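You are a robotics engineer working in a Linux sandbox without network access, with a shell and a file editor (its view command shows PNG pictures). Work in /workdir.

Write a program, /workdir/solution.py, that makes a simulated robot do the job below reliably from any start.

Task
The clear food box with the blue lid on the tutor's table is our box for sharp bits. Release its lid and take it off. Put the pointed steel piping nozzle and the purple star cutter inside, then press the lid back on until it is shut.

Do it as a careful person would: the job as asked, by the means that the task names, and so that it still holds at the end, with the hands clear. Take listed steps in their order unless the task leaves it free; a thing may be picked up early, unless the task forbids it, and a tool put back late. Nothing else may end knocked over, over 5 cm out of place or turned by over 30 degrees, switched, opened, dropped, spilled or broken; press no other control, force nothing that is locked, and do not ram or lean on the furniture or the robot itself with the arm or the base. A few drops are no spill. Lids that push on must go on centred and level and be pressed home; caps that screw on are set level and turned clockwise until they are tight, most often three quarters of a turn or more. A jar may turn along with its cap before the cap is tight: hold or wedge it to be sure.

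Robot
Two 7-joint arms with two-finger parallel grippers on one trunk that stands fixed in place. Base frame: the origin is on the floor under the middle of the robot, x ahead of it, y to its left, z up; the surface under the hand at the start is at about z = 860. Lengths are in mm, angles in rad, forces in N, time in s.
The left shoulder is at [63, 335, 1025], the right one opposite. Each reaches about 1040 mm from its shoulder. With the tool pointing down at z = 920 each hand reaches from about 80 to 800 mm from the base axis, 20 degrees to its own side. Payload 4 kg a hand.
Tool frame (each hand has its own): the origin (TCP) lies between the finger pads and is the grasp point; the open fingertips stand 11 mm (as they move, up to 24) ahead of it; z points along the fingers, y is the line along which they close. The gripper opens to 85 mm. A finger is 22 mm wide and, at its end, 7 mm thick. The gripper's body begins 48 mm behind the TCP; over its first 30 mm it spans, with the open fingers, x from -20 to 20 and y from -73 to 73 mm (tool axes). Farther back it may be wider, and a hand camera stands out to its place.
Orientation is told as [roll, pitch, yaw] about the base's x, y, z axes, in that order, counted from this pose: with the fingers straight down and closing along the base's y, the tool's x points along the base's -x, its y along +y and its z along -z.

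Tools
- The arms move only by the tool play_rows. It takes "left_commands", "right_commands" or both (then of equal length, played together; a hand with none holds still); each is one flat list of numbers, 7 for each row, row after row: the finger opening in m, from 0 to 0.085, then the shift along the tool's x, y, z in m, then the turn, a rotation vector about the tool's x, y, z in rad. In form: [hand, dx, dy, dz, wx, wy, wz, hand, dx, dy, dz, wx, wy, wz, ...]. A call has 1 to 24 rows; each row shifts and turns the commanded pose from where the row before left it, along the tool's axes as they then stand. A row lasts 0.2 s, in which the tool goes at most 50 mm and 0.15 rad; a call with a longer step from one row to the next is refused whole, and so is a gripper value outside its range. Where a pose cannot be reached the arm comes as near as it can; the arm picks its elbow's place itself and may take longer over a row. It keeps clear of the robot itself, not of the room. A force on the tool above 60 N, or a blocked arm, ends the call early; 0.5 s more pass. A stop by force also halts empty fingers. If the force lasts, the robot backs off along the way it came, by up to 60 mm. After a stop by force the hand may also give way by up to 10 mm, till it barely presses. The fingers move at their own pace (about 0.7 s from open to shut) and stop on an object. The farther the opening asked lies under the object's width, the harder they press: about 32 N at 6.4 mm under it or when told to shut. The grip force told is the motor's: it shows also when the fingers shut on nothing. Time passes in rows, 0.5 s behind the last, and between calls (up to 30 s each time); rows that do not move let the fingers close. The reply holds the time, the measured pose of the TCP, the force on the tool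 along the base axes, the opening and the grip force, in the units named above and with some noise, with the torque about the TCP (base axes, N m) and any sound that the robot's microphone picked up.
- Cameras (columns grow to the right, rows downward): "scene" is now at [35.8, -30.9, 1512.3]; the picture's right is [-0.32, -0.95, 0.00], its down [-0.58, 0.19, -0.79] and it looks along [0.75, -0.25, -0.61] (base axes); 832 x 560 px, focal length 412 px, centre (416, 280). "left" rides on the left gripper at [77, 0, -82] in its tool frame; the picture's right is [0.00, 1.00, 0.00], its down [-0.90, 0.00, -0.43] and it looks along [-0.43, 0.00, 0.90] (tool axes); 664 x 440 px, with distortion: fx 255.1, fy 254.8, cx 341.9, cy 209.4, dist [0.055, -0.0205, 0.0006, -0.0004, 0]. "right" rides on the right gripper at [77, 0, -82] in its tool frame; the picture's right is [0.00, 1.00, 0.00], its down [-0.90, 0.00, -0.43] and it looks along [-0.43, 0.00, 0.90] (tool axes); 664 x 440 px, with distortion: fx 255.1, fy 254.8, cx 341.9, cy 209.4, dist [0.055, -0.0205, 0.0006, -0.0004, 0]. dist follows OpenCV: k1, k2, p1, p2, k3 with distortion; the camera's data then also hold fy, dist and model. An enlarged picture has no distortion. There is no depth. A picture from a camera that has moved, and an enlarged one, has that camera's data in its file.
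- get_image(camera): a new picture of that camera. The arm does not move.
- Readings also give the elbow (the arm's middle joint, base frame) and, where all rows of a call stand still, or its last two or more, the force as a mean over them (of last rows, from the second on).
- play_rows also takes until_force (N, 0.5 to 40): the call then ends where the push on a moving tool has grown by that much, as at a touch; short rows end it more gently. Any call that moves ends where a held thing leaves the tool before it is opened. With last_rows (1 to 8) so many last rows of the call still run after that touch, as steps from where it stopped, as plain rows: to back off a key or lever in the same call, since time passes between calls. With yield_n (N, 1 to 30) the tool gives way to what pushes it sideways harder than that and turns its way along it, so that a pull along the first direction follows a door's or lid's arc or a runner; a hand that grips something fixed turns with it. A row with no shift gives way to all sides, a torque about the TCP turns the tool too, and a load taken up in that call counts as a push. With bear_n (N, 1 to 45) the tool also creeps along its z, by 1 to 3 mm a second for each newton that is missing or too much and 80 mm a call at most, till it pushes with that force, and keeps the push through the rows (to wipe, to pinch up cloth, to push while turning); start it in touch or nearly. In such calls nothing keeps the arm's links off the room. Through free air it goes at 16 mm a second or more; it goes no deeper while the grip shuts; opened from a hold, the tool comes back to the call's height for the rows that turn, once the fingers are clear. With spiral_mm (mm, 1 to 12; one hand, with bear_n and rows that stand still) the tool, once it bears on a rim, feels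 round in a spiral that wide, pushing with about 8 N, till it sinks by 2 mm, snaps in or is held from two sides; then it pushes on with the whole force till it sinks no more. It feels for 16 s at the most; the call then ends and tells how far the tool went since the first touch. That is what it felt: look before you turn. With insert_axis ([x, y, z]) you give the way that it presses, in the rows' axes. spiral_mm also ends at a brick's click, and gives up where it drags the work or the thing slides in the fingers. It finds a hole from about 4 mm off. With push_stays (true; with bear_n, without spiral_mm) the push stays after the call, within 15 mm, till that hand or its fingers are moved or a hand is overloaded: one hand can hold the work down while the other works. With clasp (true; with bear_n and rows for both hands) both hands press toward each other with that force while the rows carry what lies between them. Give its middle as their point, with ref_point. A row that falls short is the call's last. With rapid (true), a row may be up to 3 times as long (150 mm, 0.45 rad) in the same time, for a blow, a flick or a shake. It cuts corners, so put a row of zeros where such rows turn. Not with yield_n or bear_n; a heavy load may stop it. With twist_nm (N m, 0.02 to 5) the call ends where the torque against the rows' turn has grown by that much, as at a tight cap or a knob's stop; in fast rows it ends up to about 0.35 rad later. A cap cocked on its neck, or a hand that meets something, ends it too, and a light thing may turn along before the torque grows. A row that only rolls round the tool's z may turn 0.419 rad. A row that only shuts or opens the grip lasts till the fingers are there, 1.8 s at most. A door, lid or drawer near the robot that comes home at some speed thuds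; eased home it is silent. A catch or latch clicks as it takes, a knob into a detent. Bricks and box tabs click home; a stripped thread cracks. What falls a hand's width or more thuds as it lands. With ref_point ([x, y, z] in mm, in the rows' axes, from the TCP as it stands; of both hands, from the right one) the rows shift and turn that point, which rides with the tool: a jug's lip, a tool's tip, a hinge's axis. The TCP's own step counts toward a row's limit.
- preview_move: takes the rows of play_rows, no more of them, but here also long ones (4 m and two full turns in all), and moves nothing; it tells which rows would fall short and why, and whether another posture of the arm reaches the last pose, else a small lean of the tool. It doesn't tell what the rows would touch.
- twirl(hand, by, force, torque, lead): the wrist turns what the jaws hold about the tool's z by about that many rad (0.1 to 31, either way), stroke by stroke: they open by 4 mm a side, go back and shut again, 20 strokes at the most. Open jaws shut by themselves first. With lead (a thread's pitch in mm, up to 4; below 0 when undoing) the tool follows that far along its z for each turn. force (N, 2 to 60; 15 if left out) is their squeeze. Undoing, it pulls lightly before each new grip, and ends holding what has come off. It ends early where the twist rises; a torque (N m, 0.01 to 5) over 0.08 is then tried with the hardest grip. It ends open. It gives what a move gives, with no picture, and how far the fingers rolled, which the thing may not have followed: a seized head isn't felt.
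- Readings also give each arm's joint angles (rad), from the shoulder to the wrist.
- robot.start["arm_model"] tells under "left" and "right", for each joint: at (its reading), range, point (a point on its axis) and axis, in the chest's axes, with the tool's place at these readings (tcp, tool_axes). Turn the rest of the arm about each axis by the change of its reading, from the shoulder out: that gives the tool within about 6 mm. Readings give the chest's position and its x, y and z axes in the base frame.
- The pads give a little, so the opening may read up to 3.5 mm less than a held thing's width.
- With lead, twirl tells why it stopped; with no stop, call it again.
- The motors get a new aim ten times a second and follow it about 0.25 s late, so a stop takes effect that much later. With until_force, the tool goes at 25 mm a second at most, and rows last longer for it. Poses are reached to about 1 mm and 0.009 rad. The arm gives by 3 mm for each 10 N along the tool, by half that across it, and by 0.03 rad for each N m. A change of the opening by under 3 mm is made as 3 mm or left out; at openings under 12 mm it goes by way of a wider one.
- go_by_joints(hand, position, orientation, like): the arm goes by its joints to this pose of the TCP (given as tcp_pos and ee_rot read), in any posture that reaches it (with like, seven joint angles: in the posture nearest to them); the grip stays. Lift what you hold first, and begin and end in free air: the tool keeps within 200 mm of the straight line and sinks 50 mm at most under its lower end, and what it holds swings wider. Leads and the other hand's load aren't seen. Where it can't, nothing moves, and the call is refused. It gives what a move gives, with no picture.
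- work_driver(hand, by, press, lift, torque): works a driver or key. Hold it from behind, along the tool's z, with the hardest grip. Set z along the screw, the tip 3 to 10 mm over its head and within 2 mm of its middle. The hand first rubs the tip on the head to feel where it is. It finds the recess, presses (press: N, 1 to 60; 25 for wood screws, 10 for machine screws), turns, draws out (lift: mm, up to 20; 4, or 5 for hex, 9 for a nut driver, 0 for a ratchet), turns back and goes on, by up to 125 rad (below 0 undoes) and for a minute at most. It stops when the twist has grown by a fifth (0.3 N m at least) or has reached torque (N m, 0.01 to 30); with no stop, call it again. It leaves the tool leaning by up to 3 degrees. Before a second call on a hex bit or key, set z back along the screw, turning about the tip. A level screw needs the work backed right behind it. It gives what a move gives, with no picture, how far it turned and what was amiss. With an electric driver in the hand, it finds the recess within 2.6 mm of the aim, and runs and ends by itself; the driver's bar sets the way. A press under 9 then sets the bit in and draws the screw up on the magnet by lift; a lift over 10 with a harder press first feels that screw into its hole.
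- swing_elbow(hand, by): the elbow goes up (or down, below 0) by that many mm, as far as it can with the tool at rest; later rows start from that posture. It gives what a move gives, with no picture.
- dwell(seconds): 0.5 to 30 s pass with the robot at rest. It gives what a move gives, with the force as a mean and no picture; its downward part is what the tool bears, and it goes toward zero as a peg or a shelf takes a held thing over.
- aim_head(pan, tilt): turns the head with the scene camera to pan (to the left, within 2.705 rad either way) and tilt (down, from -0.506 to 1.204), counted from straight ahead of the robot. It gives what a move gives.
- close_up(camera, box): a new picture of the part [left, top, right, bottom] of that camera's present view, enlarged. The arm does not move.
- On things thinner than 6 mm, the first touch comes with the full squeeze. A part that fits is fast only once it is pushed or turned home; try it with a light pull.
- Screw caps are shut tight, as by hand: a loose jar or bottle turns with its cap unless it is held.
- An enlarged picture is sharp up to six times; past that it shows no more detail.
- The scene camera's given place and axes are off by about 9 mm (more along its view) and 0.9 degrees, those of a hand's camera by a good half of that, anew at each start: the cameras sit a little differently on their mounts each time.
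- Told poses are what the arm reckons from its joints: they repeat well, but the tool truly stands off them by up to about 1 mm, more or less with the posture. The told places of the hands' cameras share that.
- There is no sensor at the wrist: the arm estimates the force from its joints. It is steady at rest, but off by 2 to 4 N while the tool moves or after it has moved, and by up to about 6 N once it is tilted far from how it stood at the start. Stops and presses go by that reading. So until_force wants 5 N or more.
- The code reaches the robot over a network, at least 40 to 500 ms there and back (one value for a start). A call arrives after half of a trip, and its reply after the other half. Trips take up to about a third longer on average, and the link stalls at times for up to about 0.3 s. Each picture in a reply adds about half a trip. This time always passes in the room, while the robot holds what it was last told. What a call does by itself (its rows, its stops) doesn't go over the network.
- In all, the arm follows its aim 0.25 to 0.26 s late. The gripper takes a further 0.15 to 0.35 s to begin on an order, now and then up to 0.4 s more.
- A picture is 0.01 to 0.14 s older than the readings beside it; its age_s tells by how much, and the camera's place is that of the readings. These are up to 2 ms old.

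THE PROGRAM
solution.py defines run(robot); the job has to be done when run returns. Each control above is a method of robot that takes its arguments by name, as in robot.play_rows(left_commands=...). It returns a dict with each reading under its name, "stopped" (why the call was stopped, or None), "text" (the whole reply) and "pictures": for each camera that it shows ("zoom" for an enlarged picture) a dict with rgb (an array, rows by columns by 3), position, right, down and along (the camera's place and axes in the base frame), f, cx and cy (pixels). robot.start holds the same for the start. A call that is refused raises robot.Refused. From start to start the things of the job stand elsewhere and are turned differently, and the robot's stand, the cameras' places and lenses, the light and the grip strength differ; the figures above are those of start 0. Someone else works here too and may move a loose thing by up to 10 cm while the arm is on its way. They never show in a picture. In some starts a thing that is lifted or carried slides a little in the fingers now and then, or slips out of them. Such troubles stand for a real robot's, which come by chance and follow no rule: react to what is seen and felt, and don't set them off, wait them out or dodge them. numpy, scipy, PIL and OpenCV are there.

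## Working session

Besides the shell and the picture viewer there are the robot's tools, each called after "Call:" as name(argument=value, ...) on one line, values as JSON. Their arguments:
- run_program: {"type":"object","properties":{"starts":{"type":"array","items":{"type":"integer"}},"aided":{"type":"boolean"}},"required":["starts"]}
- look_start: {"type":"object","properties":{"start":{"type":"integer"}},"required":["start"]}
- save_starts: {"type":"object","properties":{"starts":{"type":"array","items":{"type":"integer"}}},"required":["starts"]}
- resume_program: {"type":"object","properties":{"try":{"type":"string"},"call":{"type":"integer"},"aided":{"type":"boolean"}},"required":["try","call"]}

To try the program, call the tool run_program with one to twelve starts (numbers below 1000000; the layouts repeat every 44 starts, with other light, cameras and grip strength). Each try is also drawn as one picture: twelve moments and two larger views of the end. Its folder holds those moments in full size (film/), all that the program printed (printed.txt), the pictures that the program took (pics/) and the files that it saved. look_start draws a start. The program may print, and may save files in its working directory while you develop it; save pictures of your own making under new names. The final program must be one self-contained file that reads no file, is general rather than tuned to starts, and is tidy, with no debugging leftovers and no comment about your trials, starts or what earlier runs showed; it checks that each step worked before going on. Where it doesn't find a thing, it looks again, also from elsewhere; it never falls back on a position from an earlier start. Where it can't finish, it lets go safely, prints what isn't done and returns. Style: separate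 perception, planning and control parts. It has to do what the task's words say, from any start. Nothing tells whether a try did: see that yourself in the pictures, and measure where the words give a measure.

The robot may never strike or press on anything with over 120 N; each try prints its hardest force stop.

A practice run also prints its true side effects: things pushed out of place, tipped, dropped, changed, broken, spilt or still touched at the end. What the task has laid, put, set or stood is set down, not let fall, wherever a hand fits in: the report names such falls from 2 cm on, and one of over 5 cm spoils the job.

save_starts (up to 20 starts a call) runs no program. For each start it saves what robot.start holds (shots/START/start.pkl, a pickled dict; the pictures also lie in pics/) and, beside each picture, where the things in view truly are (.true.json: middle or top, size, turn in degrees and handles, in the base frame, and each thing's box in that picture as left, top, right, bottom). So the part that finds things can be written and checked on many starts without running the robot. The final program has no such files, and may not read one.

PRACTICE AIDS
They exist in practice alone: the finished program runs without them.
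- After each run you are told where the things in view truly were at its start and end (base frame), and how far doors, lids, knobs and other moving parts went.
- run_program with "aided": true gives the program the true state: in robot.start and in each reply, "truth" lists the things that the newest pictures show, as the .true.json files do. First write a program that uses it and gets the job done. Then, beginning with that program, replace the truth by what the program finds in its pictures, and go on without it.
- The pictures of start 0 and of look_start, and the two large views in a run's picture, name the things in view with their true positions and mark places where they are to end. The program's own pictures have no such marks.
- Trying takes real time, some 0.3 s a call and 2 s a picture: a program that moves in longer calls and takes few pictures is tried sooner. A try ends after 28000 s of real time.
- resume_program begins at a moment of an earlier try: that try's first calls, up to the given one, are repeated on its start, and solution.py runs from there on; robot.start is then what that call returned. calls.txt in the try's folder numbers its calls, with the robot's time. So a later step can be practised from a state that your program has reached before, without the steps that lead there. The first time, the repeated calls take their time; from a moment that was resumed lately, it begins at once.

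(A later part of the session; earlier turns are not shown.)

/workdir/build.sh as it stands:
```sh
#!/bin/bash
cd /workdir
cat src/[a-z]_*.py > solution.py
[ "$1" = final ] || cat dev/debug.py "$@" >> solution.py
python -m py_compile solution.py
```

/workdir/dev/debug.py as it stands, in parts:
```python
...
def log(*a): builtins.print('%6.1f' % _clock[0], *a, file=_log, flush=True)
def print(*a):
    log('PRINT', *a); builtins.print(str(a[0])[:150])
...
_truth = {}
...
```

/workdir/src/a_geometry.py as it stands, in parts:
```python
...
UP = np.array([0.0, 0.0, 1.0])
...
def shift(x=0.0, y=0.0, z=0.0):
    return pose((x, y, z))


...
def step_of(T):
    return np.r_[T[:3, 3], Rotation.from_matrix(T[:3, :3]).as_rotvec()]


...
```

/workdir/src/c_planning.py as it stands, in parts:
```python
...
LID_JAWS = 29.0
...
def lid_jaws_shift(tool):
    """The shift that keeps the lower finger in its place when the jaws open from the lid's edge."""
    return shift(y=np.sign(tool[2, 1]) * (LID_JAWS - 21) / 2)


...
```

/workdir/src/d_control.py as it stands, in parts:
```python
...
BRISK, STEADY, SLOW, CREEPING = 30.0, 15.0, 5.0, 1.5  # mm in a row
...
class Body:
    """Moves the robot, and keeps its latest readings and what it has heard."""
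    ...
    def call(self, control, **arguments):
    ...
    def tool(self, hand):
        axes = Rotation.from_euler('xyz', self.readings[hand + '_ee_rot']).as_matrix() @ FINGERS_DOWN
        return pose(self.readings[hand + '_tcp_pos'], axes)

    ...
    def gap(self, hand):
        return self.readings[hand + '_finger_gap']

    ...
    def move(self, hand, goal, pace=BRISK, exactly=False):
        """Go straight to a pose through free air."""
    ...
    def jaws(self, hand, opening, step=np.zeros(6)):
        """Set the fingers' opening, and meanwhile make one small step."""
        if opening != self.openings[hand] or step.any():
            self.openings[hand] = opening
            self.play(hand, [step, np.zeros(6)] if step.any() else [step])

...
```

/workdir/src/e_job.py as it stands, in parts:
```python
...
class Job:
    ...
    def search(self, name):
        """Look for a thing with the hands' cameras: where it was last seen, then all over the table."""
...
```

```bash
cd /workdir; awk '/>> open_box/{f=1} f' runs/071_start3011/log.txt | cut -c1-200 | head -75
```

```text
  72.5 >> open_box #42
  82.9    #43 go_b r 0  [680.5, -293.2, 954.4] [0.002, 1.121, -1.576] F [2.8, -0.1, -2.7] M [0.37, 0.35, 0.75] gap 85.2  
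  82.9  -  plan right cost 0.6 None [-0.55, 1.16, -0.5, 0.86, -0.61, 1.54, 1.95] [-0.55, 1.16, -0.52, 0.86, -0.6, 1.53, 1.95]
  82.9       fit lid [0.87, 0.87, 0.87]
  82.9  =  lid right (681.8 -155.6 911.0 y89.6 t0.0)  truth None
  85.4    #46 play r 4  [681.2, -274.6, 910.7] [0.002, 1.122, -1.576] F [1.0, 0.1, -4.3] M [0.55, 0.29, 0.61] gap 85.2  
  85.4       fit lid [0.77, 0.77, 0.77]
  85.4  =  lid right (682.3 -155.2 911.0 y89.6 t0.0)  truth None
  87.4    #49 play r 1  [681.2, -274.8, 910.5] [0.002, 1.121, -1.576] F [1.1, 0.0, -4.3] M [0.57, 0.29, 0.62] gap 85.2  
  88.3    #50 play r 1  [682.2, -274.8, 909.2] [0.002, 1.121, -1.576] F [0.9, -0.3, -4.1] M [0.54, 0.31, 0.61] gap 85.2  
  91.6    #51 play r 13  [680.0, -214.9, 882.7] [0.0, 1.121, -1.576] F [1.7, 1.5, -3.6] M [0.34, 0.28, 0.55] gap 85.2  
  93.3    #52 play r 1  [680.9, -215.9, 882.5] [-0.003, 1.121, -1.581] F [1.4, 2.1, -2.8] M [0.17, 0.25, 0.46] gap 77.2  
  94.9    #53 play l 1  [358.1, 579.5, 1221.0] [-0.002, 0.143, -2.444] F [0.7, 0.2, 0.2] M [0.19, -0.2, 0.06] gap 40.4  
  98.0    #54 go_b l 0  [545.9, 404.5, 1249.7] [-0.697, 0.346, 2.904] F [0.2, 0.1, 0.6] M [0.05, -0.3, 0.05] gap 40.4  
 101.2    #55 go_b l 0  [557.4, -154.7, 974.8] [-0.974, 0.003, 1.564] F [0.3, 2.1, 1.4] M [0.1, -0.16, -0.41] gap 40.4  
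 101.2  -  plan left cost 1.6 None [0.83, 0.81, -0.5, 1.44, 1.53, 1.15, -0.42] [0.84, 0.8, -0.47, 1.44, 1.52, 1.13, -0.43]
 101.2       fit lid [0.82, 0.83, 0.82]
 101.2  =  lid left (681.1 -154.6 911.0 y90.9 t0.0)  truth None
 103.5    #58 play l 3  [586.9, -155.8, 955.6] [-0.963, -0.003, 1.588] F [-0.3, 2.3, 1.7] M [-0.19, 0.03, -0.43] gap 40.4  
 104.4    #59 play l 1  [587.0, -155.8, 955.8] [-0.974, -0.003, 1.588] F [-0.5, 2.3, 1.8] M [-0.18, -0.05, -0.39] gap 40.4  
 107.1    #60 play l 10  [624.1, -155.4, 928.1] [-0.972, 0.002, 1.585] F [-1.0, 1.7, 2.0] M [-0.02, -0.1, -0.38] gap 40.4  
 108.5    #61 play l 1  [623.8, -155.5, 929.1] [-0.974, 0.002, 1.583] F [-0.6, 2.1, 3.1] M [0.0, -0.31, -0.48] gap 20.4  
 109.6    #62 play l 2  [623.9, -155.4, 929.9] [-0.97, 0.0, 1.583] F [0.1, 1.7, -0.2] M [0.0, -0.26, -0.42] gap 20.4  
 110.7    #63 play l 2  [624.2, -155.3, 931.7] [-0.968, -0.004, 1.583] F [0.0, 1.4, -3.2] M [0.1, -0.17, -0.37] gap 20.4  
 111.8    #64 play l 2  [623.6, -155.5, 935.3] [-0.97, 0.0, 1.583] F [-0.3, 1.3, -0.7] M [0.09, -0.22, -0.35] gap 20.4  ['heard: pop']
 113.0    #65 play r 1  [681.0, -215.4, 882.6] [-0.01, 1.12, -1.587] F [2.3, 2.4, -3.7] M [0.24, 0.3, 0.57] gap 85.2  
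 114.9    #66 play l 6  [620.3, -155.7, 930.0] [-1.239, 0.004, 1.581] F [-0.7, 1.7, 1.5] M [0.09, 0.05, -0.25] gap 20.4  
 116.2    #67 play l 3  [607.9, -156.0, 929.9] [-1.246, -0.003, 1.581] F [0.3, 3.2, 1.1] M [0.11, -0.03, -0.62] gap 20.4  
 118.2    #68 play r 1  [681.2, -215.7, 882.9] [-0.01, 1.12, -1.587] F [2.0, 2.1, -3.6] M [0.26, 0.3, 0.56] gap 77.2  
 120.1    #69 play l 6 {'until_force': 10.0} [607.1, -155.5, 958.8] [-1.235, -0.004, 1.581] F [0.8, 2.4, 1.5] M [0.04, 0.06, -0.46] gap 20.4  
 121.4    #70 play r 1  [681.2, -215.7, 882.8] [-0.01, 1.12, -1.587] F [2.0, 2.7, -3.7] M [0.24, 0.28, 0.55] gap 85.2  
 124.7    #71 play r 13  [680.6, -274.6, 909.3] [0.011, 1.119, -1.569] F [0.7, 0.2, -3.0] M [0.39, 0.14, 0.47] gap 85.2  
 126.1    #72 play r 4  [681.4, -293.2, 954.8] [0.011, 1.119, -1.569] F [0.9, -0.5, -5.1] M [0.71, 0.24, 0.34] gap 85.2  
 132.6    #73 go_b r 0  [358.4, -579.2, 1221.7] [0.002, 0.145, 2.447] F [1.0, 0.8, -0.8] M [-0.05, 0.01, -0.03] gap 85.2  
 132.6 >> lay_lid_down left #73
 132.6  =  in hand [-0.6 -1.5  0.5  0.4 -0.1 -0. ] (666.6 -154.5 956.0 y-89.4 t15.6) None
 134.3    #75 play l 1  [606.9, -155.6, 953.3] [-1.237, -0.005, 1.581] F [-0.5, 2.3, 2.7] M [0.05, 0.35, -0.31] gap 20.4  
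 137.7    #76 play l 14  [602.7, 48.9, 961.5] [-0.965, 0.003, 1.922] F [-0.9, 0.4, 1.6] M [0.16, -0.41, -0.23] gap 20.4  
 139.5    #77 play l 13 {'until_force': 8.0} [602.6, 48.3, 950.1] [-0.969, 0.004, 1.925] F [-0.4, 1.1, 2.9] M [0.02, -0.09, -0.2] gap 16.0 STOP stopped in row 5 (left hand): the force on the tool chan
 140.8    #78 play l 10 {'until_force': 8.0} [602.9, 47.7, 950.0] [-0.976, 0.003, 1.923] F [-0.5, 1.9, 2.0] M [-0.09, -0.38, -0.34] gap 16.0 STOP stopped in row 3 (left hand): the force on the tool ch
 141.9    #79 play l 2  [605.2, 49.3, 952.2] [-0.963, 0.0, 1.923] F [-1.9, 1.9, 1.0] M [-0.04, -0.3, -0.52] gap 29.6  
 143.9    #80 play l 7  [586.9, 42.4, 954.1] [-0.963, 0.0, 1.923] F [-0.8, 1.1, 0.8] M [0.15, -0.42, -0.24] gap 29.6  
 145.7    #81 play l 5  [528.6, 21.0, 996.4] [-0.963, 0.002, 1.918] F [-0.1, 1.0, 2.0] M [0.15, -0.02, -0.24] gap 29.6  
 148.5    #82 go_b l 0  [468.4, 426.9, 1221.6] [-0.602, 0.321, 3.112] F [0.4, 0.3, -0.1] M [0.06, -0.48, 0.23] gap 29.6  
 151.3    #83 go_b l 0  [357.5, 580.2, 1220.8] [0.0, 0.138, -2.438] F [1.3, 0.3, 0.8] M [0.15, -0.15, 0.03] gap 29.6  
 151.3 >> survey #83
 151.3       fit lid [0.62, 0.62, 0.61]
 151.3  =  lid scene (582.8 40.0 889.2 y-76.7 t37.4)  truth None
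 151.3  =  nozzle scene (608.1 -187.1 860.0 y0.0 t0.0)  truth None
 151.3       fit star [0.78, 0.38]
 151.3  =  star scene (541.0 -113.7 860.0 y42.6 t0.0)  truth None
 151.3 >> park_lid #87
 151.3 >> slide #87
 159.5    #88 play l 1  [357.8, 579.2, 1220.7] [0.0, 0.139, -2.442] F [1.1, 0.3, 0.9] M [0.1, -0.14, 0.0] gap 85.2  
 162.1    #89 go_b l 0  [532.8, 377.1, 1207.8] [0.007, 0.291, -2.963] F [1.1, 1.2, 0.3] M [-0.09, 0.07, 0.01] gap 85.2  
 164.5    #90 go_b l 0  [573.9, 51.3, 1025.5] [0.0, 0.15, 2.794] F [-0.3, 1.4, 1.2] M [0.12, -0.16, -0.06] gap 85.2  
 164.5  -  plan left cost 0.6 None [0.51, 0.57, 0.0, 1.15, 0.02, 1.27, -0.16] [0.49, 0.57, -0.03, 1.15, 0.04, 1.27, -0.18]
 164.5       fit lid [0.72, 0.72, 0.69]
 164.5  =  lid left False  truth None
 164.5 PRINT Trouble: the left hand does not see the lid.
 164.5 >> let_go #92
 167.9    #93 go_b l 0  [533.0, 379.3, 1208.2] [0.01, 0.295, -2.956] F [0.1, 1.0, 1.5] M [-0.1, -0.08, -0.24] gap 85.2  
 170.2    #94 go_b l 0  [358.0, 579.5, 1221.6] [0.003, 0.143, -2.44] F [-0.2, 0.0, 0.9] M [0.11, -0.24, 0.05] gap 85.2  
 170.2 >> survey #94
 170.2       fit lid [0.61, 0.6, 0.57]
 170.2  =  lid scene (583.4 40.2 888.8 y-76.7 t37.4)  truth None
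 170.2  =  nozzle scene (607.9 -186.9 860.0 y0.0 t0.0)  truth None
 170.2       fit star [0.8, 0.38]
 170.2  =  star scene (540.9 -113.6 860.0 y42.6 t0.0)  truth None
 170.2 >> park_lid #98
 170.2 >> slide #98
 179.6    #99 go_b l 0  [532.5, 373.7, 1204.0] [-0.042, 0.32, 2.745] F [-0.3, 2.3, 0.3] M [-0.26, 0.2, -0.38] gap 85.2  
 182.1    #100 go_b l 0  [580.3, 66.3, 1023.2] [0.002, 0.3, 1.747] F [0.0, 2.1, 1.4] M [-0.16, 0.12, -0.21] gap 85.2  
 182.1  -  plan left cost 0.6 None [0.33, 0.56, -0.0, 1.2, -0.28, 1.24, 1.14] [0.32, 0.56, -0.01, 1.2, -0.27, 1.24, 1.13]
 182.1       fit lid [0.94, 0.94, 0.94]
```

View /workdir/runs/071_start3010/film.png

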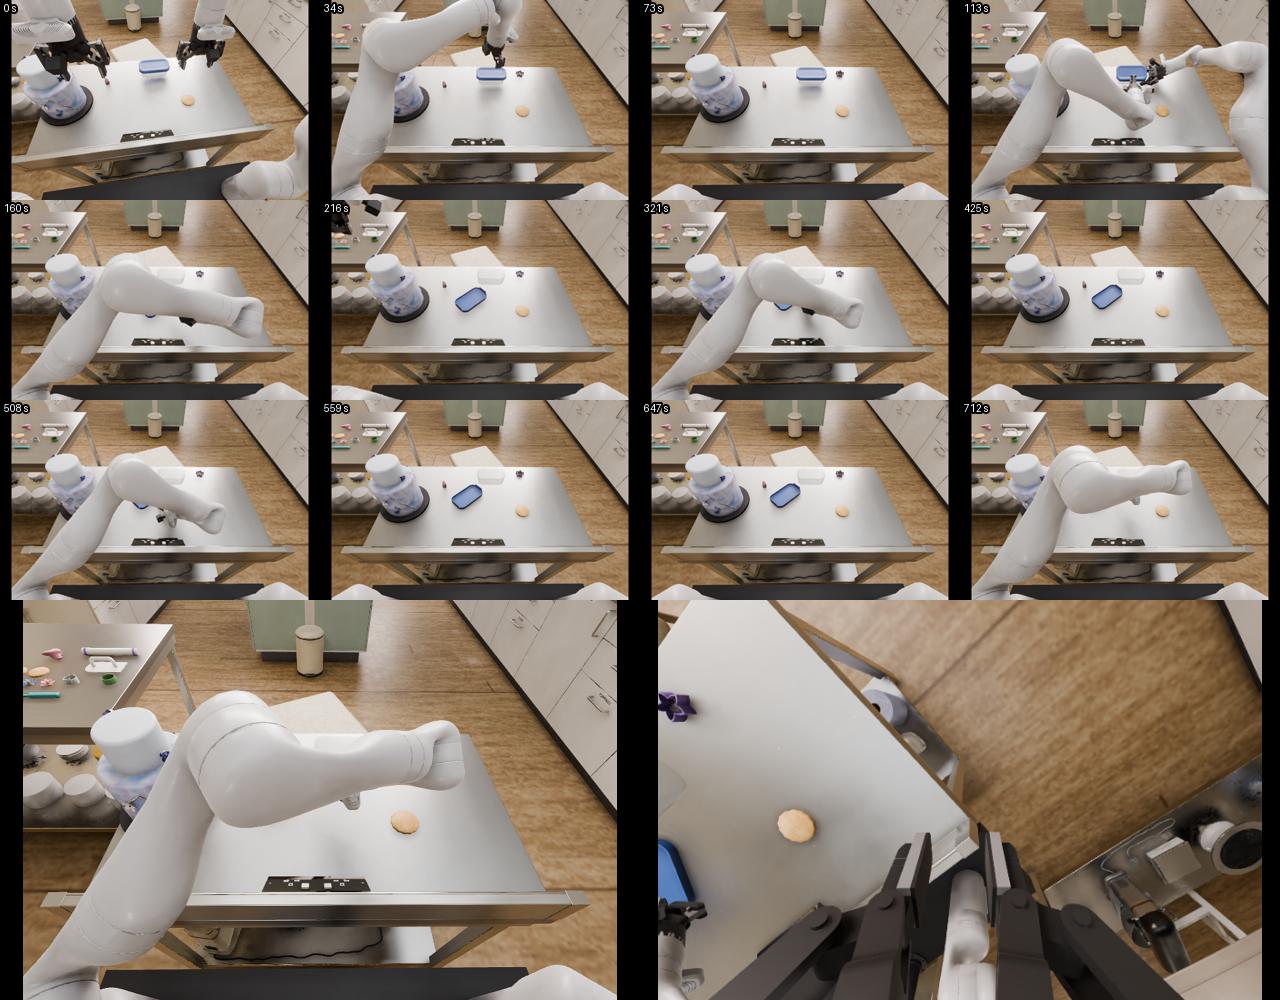

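View /workdir/runs/071_start3011/film.png

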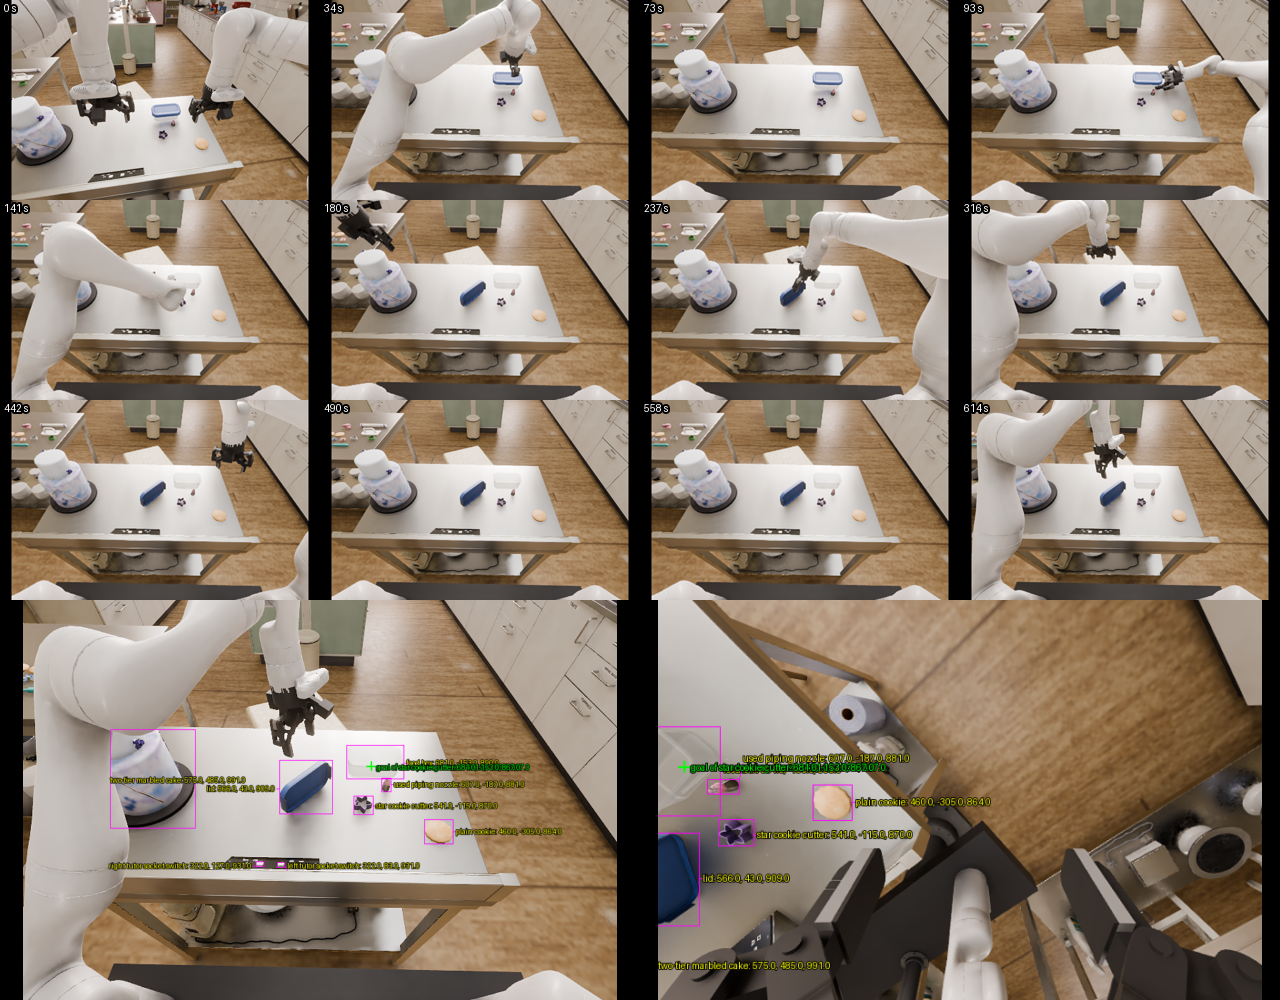

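```bash
cd /workdir; sed -n 74,84p runs/071_start3010/calls.txt | cut -c1-200; echo; sed -n 74,84p runs/071_start3011/calls.txt | cut -c1-200; cat dev/state.py
cat > /tmp/x.py <<'E'
def _run(robot):
    b=Body(robot); b.openings['left']=0; b.openings['right']=85
    def see(tag):
        r=b.call('get_image',camera='left'); b.call('get_image',camera='scene')
        print(tag,'');builtins.print(tag,b.tool('left')[:3,3],b.gap('left'),_truth.get('lid'))
    see('held')
    T=b.tool('left'); h=T[:3,2]*[1,1,0]; h/=np.linalg.norm(h)
    b.jaws('left',LID_JAWS,step_of(lid_jaws_shift(T))); see('open')
    b.move('left',shift(*(-20*h+UP))@b.tool('left'),3); see('out')
    b.move('left',b.tool('left')@shift(z=-75),STEADY); see('back')
E
./build.sh /tmp/x.py
```

```text
74 130.6 s play_rows
75 133.4 s play_rows
76 136.6 s play_rows
77 137.5 s play_rows
78 139.1 s play_rows
79 140.6 s play_rows
80 142.6 s play_rows
81 144.4 s play_rows
82 147.4 s go_by_joints
83 150.4 s go_by_joints
84 150.5 s get_image

74 132.8 s get_image
75 134.3 s play_rows
76 137.7 s play_rows
77 139.5 s play_rows
78 140.8 s play_rows
79 141.9 s play_rows
80 143.9 s play_rows
81 145.7 s play_rows
82 148.5 s go_by_joints
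83 151.3 s go_by_joints
84 151.5 s get_image
"""state.py run time: code that rebuilds the job's knowledge at that time, for resume_program"""
import pickle,sys,numpy as np
M=pickle.load(open('/workdir/runs/%s/meta.pkl'%sys.argv[1],'rb')); t=float(sys.argv[2])
m={x['camera']:x['mount'].tolist() for x in M}
S=[x for x in M if x['t']<=t+.1][-1]['scene']
print('''
def restored(robot, boxed=(), lid_shut=False, holding=None):
    job=Job(robot); job.tracker.unmeasured=[]; job.body.sounds=[] if lid_shut else ['pop']; job.scene.boxed=frozenset(boxed)
    job.eyes.mounts.update({k:np.array(v) for k,v in %r.items()})
    for k,v in %r.items(): setattr(job.scene,k,np.array(v))
    job.scene.tipped=%r
    for h in HANDS: job.body.openings[h]=0 if h==holding else round(job.body.gap(h))
    return job
'''%(m,{k:v.tolist() for k,v in S.items() if isinstance(v,np.ndarray)},S['tipped']))
```

Call:
resume_program(try="071_start3010", call=78, aided=true)

```text
start 3010: the program ran to its end; ended at 146 s after 11 calls; force stops 0; side effects: food box/cap is still touched; picture: runs/072_start3010/film.png
truly, at the start (base frame, mm): food box middle [691.0, -70.0, 890.0], turned 90.0 degrees; used piping nozzle middle [643.0, 198.0, 881.0], turned -157.0 degrees; star cookie cutter middle [746.0, -251.0, 870.0], turned 58.0 degrees; plain cookie middle [471.0, -220.0, 864.0], turned 90.0 degrees; right tutor socket switch middle [272.0, 27.0, 931.0], turned to -7.0 degrees (shut -7.0, open 7.0); left tutor socket switch middle [272.0, -17.0, 931.0], turned to -7.0 degrees (shut -7.0, open 7.0); lid middle [691.0, -70.0, 919.0], turned 90.0 degrees; two-tier marbled cake middle [525.0, 385.0, 991.0], turned 90.0 degrees
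truly, at the end (base frame, mm): food box middle [692.0, -69.0, 890.0], turned 89.0 degrees; used piping nozzle middle [643.0, 198.0, 881.0], turned -157.0 degrees; star cookie cutter middle [746.0, -251.0, 870.0], turned 58.0 degrees; lid middle [437.0, -39.0, 914.0], turned 130.0 degrees; left tutor socket switch middle [272.0, -17.0, 931.0], turned to -7.0 degrees (shut -7.0, open 7.0); right tutor socket switch middle [272.0, 27.0, 931.0], turned to -7.0 degrees (shut -7.0, open 7.0); plain cookie middle [471.0, -220.0, 864.0], turned 90.0 degrees; two-tier marbled cake middle [525.0, 385.0, 991.0], turned 90.0 degrees
truly, parts that move: right tutor socket switch turns from -7 (shut) to 7 (open) degrees: -7 at the start, -7 to -7 on the way, -7 at the end; left tutor socket switch turns from -7 (shut) to 7 (open) degrees: -7 at the start, -7 to -7 on the way, -7 at the end
held
held [485.    5.5 903.1] 16.4 ([504.0, 19.0, 890.0], 131.0, 28, 0)
open
open [486.7   7.1 905.9] 29.6 ([505.0, 20.0, 889.0], 131.0, 26, 141)
out
out [471.4  -6.3 906.5] 29.6 ([492.0, 7.0, 889.0], 130.0, 26, 143)
back
back [422.6 -47.  948.2] 29.6 ([437.0, -39.0, 914.0], 130.0, 49, 145)
```

Call:
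resume_program(try="071_start3011", call=78, aided=true)

```text
start 3011: the program ran to its end; ended at 148 s after 11 calls; force stops 0; side effects: none; picture: runs/073_start3011/film.png
truly, at the start (base frame, mm): food box middle [680.0, -155.0, 890.0], turned 90.0 degrees; used piping nozzle middle [607.0, -187.0, 881.0], turned 174.0 degrees; star cookie cutter middle [541.0, -115.0, 870.0], turned -29.0 degrees; left tutor socket switch middle [322.0, 83.0, 931.0], turned to -7.0 degrees (shut -7.0, open 7.0); right tutor socket switch middle [322.0, 127.0, 931.0], turned to -7.0 degrees (shut -7.0, open 7.0); plain cookie middle [460.0, -305.0, 864.0], turned 90.0 degrees; lid middle [680.0, -155.0, 919.0], turned 90.0 degrees
truly, at the end (base frame, mm): food box middle [681.0, -153.0, 890.0], turned 90.0 degrees; used piping nozzle middle [607.0, -187.0, 881.0], turned 174.0 degrees; star cookie cutter middle [541.0, -115.0, 870.0], turned -29.0 degrees; lid middle [557.0, 30.0, 878.0], turned 119.0 degrees; left tutor socket switch middle [322.0, 83.0, 931.0], turned to -7.0 degrees (shut -7.0, open 7.0); right tutor socket switch middle [322.0, 127.0, 931.0], turned to -7.0 degrees (shut -7.0, open 7.0); plain cookie middle [460.0, -305.0, 864.0], turned 90.0 degrees
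truly, parts that move: left tutor socket switch turns from -7 (shut) to 7 (open) degrees: -7 at the start, -7 to -7 on the way, -7 at the end; right tutor socket switch turns from -7 (shut) to 7 (open) degrees: -7 at the start, -7 to -7 on the way, -7 at the end
held
held [603.3  47.5 949.8] 16.0 ([627.0, 58.0, 907.0], 111.0, 61, 0)
open
open [605.4  48.7 953.2] 29.6 ([625.0, 59.0, 906.0], 111.0, 59, 143)
out
out [587.   42.4 953.7] 29.6 ([616.0, 56.0, 905.0], 112.0, 54, 146)
back
back [528.9  21.1 996.9] 29.6 ([557.0, 30.0, 878.0], 119.0, 0, 148)
```

```bash
cd /workdir; cat > /tmp/g.py <<'E'
import glob,re
n=0
for f in sorted(glob.glob('/workdir/runs/0[3-7]*/log.txt')):
    step=''; last={}; n+=1; L=open(f).read().split('\n')
    rig='## trial' in '\n'.join(L)
    for i,l in enumerate(L):
        m=re.search(r'>> (\w+)',l)
        if m: step=m[1]
        m=re.search(r'#(\d+) play (\w) .*?\[(.*?)\] \[(.*?)\].* gap ([\d.]+)(.*)',l)
        if m:
            h,g=m[2],float(m[5]); roll=abs(eval(m[4])[0])
            if 19.5<last.get(h,0)<21.5 and g<19 and step in('open_box','take_lid','lay_lid_down','hook_lid','seat_lid','put_lid_on','park_lid') :
                tr=[x[x.index('PRINT')+6:][:40] for x in L[i:i+40] if 'PRINT' in x][:1]
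                print(f.split('/')[-2],'RIG'*rig,step,'#'+m[1],m[3],last[h],'->',g,m[6][:30],tr,'|',[x[x.index('PRINT')+6:][:8] for x in L if 'PRINT' in x][-1:])
            last[h]=g
print(n)
E
./py /tmp/g.py
```

```text
032_start17  hook_lid #180 679.0, 154.4, 960.7 20.4 -> 0.0  STOP stopped in row 6 (right  ['Trouble: the right hand lost what it hel'] | ['Done: bo']
035_start23  lay_lid_down #78 504.4, -4.8, 942.0 20.3 -> 0.0  STOP stopped in row 5 (left h ['Trouble: the left hand lost what it held'] | ['Done: bo']
039_start96  lay_lid_down #296 661.3, -85.5, 932.8 20.5 -> 14.3  STOP stopped in row 4 (left h [] | ['Not done']
042_start110  seat_lid #250 511.3, 30.2, 924.4 20.4 -> 16.8    ['Trouble: no hand has a free route.'] | ['Not done']
046_start110  seat_lid #236 524.6, 20.7, 935.7 20.4 -> 14.9  STOP stopped in row 4 (right  [] | ['Done: bo']
051_start120  lay_lid_down #192 700.0, -161.9, 974.3 20.4 -> 17.6    ['Trouble: the left hand lost what it held'] | ['Done: bo']
051_start120  take_lid #221 716.9, -162.8, 963.8 20.4 -> 0.0  STOP stopped in row 5 (right  ['Trouble: the right hand lost what it hel'] | ['Done: bo']
052_start131  lay_lid_down #89 568.8, -2.8, 960.7 20.4 -> 12.4    ['Trouble: the left hand lost what it held'] | ['Done: bo']
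052_start136  lay_lid_down #167 581.9, -36.2, 976.2 19.9 -> 17.3    ['Trouble: the lid has not gone onto the b'] | ['Done: bo']
060_start110  seat_lid #556 559.7, 47.8, 937.6 20.4 -> 13.7    [] | ["['the li"]
060_start110  seat_lid #632 570.7, 46.1, 934.0 20.4 -> 13.9    [] | ["['the li"]
060_start31022  seat_lid #185 628.8, 106.7, 926.0 20.3 -> 12.8    [] | ["['the li"]
060_start456789  lay_lid_down #210 588.6, 65.0, 962.4 20.4 -> 18.0    ['Trouble: the left hand lost what it held'] | ["['the li"]
066_start2002 RIG take_lid #456 551.2, 38.0, 933.9 20.8 -> 13.2    ['Trouble: the lid has not gone onto the b'] | ['late:n--']
066_start2002 RIG take_lid #775 532.0, 34.6, 936.1 20.5 -> 12.8    ['Trouble: the lid has not gone onto the b'] | ['late:n--']
066_start2005 RIG take_lid #305 582.2, -131.9, 933.6 20.8 -> 13.4    ['Trouble: the lid has not gone onto the b'] | ['late:-YY']
066_start2005 RIG take_lid #949 672.6, -130.4, 931.9 21.1 -> 12.8    ['late:-YYY-Y-n low:YYYnnYn- v0:YnYnnnn- z'] | ['late:-YY']
066_start2006 RIG take_lid #217 544.0, -21.0, 925.0 20.8 -> 12.5    ['Trouble: the lid has not gone onto the b'] | ['late:YY-']
066_start2006 RIG take_lid #356 542.4, -28.6, 934.5 20.3 -> 12.8    ['Trouble: the lid has not gone onto the b'] | ['late:YY-']
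066_start2008 RIG take_lid #773 595.1, -168.3, 929.1 20.4 -> 13.2    ['Trouble: the lid has not gone onto the b'] | ['late:nYY']
066_start31022 RIG take_lid #597 634.0, 105.7, 936.6 20.3 -> 12.4    ['Trouble: the lid has not gone onto the b'] | ['late:YYn']
066_start456789 RIG take_lid #274 588.3, -126.7, 940.7 20.8 -> 13.6  STOP stopped in row 6 (left h ['Trouble: the lid has not gone onto the b'] | ['late:Yn-']
066_start456789 RIG take_lid #364 616.7, -115.3, 926.3 20.8 -> 13.6    ['Trouble: the lid has not gone onto the b'] | ['late:Yn-']
068_start2000 RIG seat_lid #385 604.4, -23.2, 931.6 20.5 -> 13.6    ['Trouble: the lid has not gone onto the b'] | ['flap:111']
068_start2002 RIG seat_lid #380 525.2, 28.9, 930.5 20.5 -> 12.5    ['Trouble: the lid has not gone onto the b'] | ['flap:111']
068_start2002 RIG hook_lid #464 539.1, 26.8, 930.2 20.5 -> 14.0    ['Trouble: the lid has not gone onto the b'] | ['flap:111']
068_start2006 RIG seat_lid #385 562.6, -20.1, 932.3 20.3 -> 13.1    ['Trouble: the lid has not gone onto the b'] | ['flap:111']
068_start2008 RIG seat_lid #428 601.6, -176.6, 924.6 20.4 -> 13.7    ['Trouble: the lid has not gone onto the b'] | ['flap:211']
069_start2000 RIG seat_lid #282 599.7, -13.9, 936.1 20.5 -> 15.5    ['Trouble: the lid has not gone onto the b'] | ['flap:111']
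069_start2000 RIG seat_lid #580 604.7, -16.3, 933.0 20.5 -> 13.6    ['Trouble: the lid has not gone onto the b'] | ['flap:111']
069_start2002 RIG seat_lid #596 531.3, 23.7, 933.1 20.5 -> 12.5    ['Trouble: the lid has not gone onto the b'] | ['flap:1a1']
069_start2006 RIG seat_lid #239 570.1, -26.1, 937.0 20.0 -> 14.1    ['Trouble: the lid has not gone onto the b'] | ['flap:a11']
069_start2006 RIG lay_lid_down #405 512.6, -211.4, 964.2 20.0 -> 13.1    ['Trouble: the lid has not gone onto the b'] | ['flap:a11']
069_start2008 RIG seat_lid #649 587.2, -179.4, 923.8 20.8 -> 12.4    ['Trouble: the lid has not gone onto the b'] | ['flap:111']
069_start2009 RIG lay_lid_down #74 518.5, 178.8, 930.7 20.5 -> 17.3  STOP stopped in row 9 (left h [] | ['flap:1-1']
069_start2009 RIG seat_lid #216 605.0, 25.3, 925.9 20.5 -> 13.3    ['Trouble: the lid has not gone onto the b'] | ['flap:1-1']
070_start2009 RIG seat_lid #704 599.5, 34.1, 923.8 20.9 -> 13.0    ['A:1112211111nX B:1111n1111121'] | ['A:111221']
070_start2010 RIG seat_lid #475 553.6, -9.3, 927.3 20.5 -> 13.6    ['Trouble: the lid has not gone onto the b'] | ['A:111111']
070_start31022 RIG seat_lid #395 638.8, 117.7, 932.1 20.3 -> 12.1    ['Trouble: there is no free route for the '] | ['A:111111']
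071_start3010  lay_lid_down #77 485.6, 6.1, 903.2 20.0 -> 16.4  STOP stopped in row 1 (left h ['Trouble: the left fingers shut to 0 mm i'] | ['Not done']
071_start3011  lay_lid_down #77 602.6, 48.3, 950.1 20.4 -> 16.0  STOP stopped in row 5 (left h ['Trouble: the left hand does not see the '] | ['Not done']
183
```

```bash
cd /workdir; ls; wc -l src/*; cat build.sh; diff -r src src_bak_071 && echo same
```

```text
__pycache__
build.sh
dev
lg
pics
py
runs
shots
solution.py
src
src_bak_039
src_bak_045
src_bak_050
src_bak_052
src_bak_053
src_bak_056
src_bak_063
src_bak_071
start0
   256 src/a_geometry.py
   638 src/b_perception.py
   658 src/c_planning.py
   119 src/d_control.py
   538 src/e_job.py
  2209 total
#!/bin/bash
cd /workdir
cat src/[a-z]_*.py > solution.py
[ "$1" = final ] || cat dev/debug.py "$@" >> solution.py
python -m py_compile solution.py
same
```

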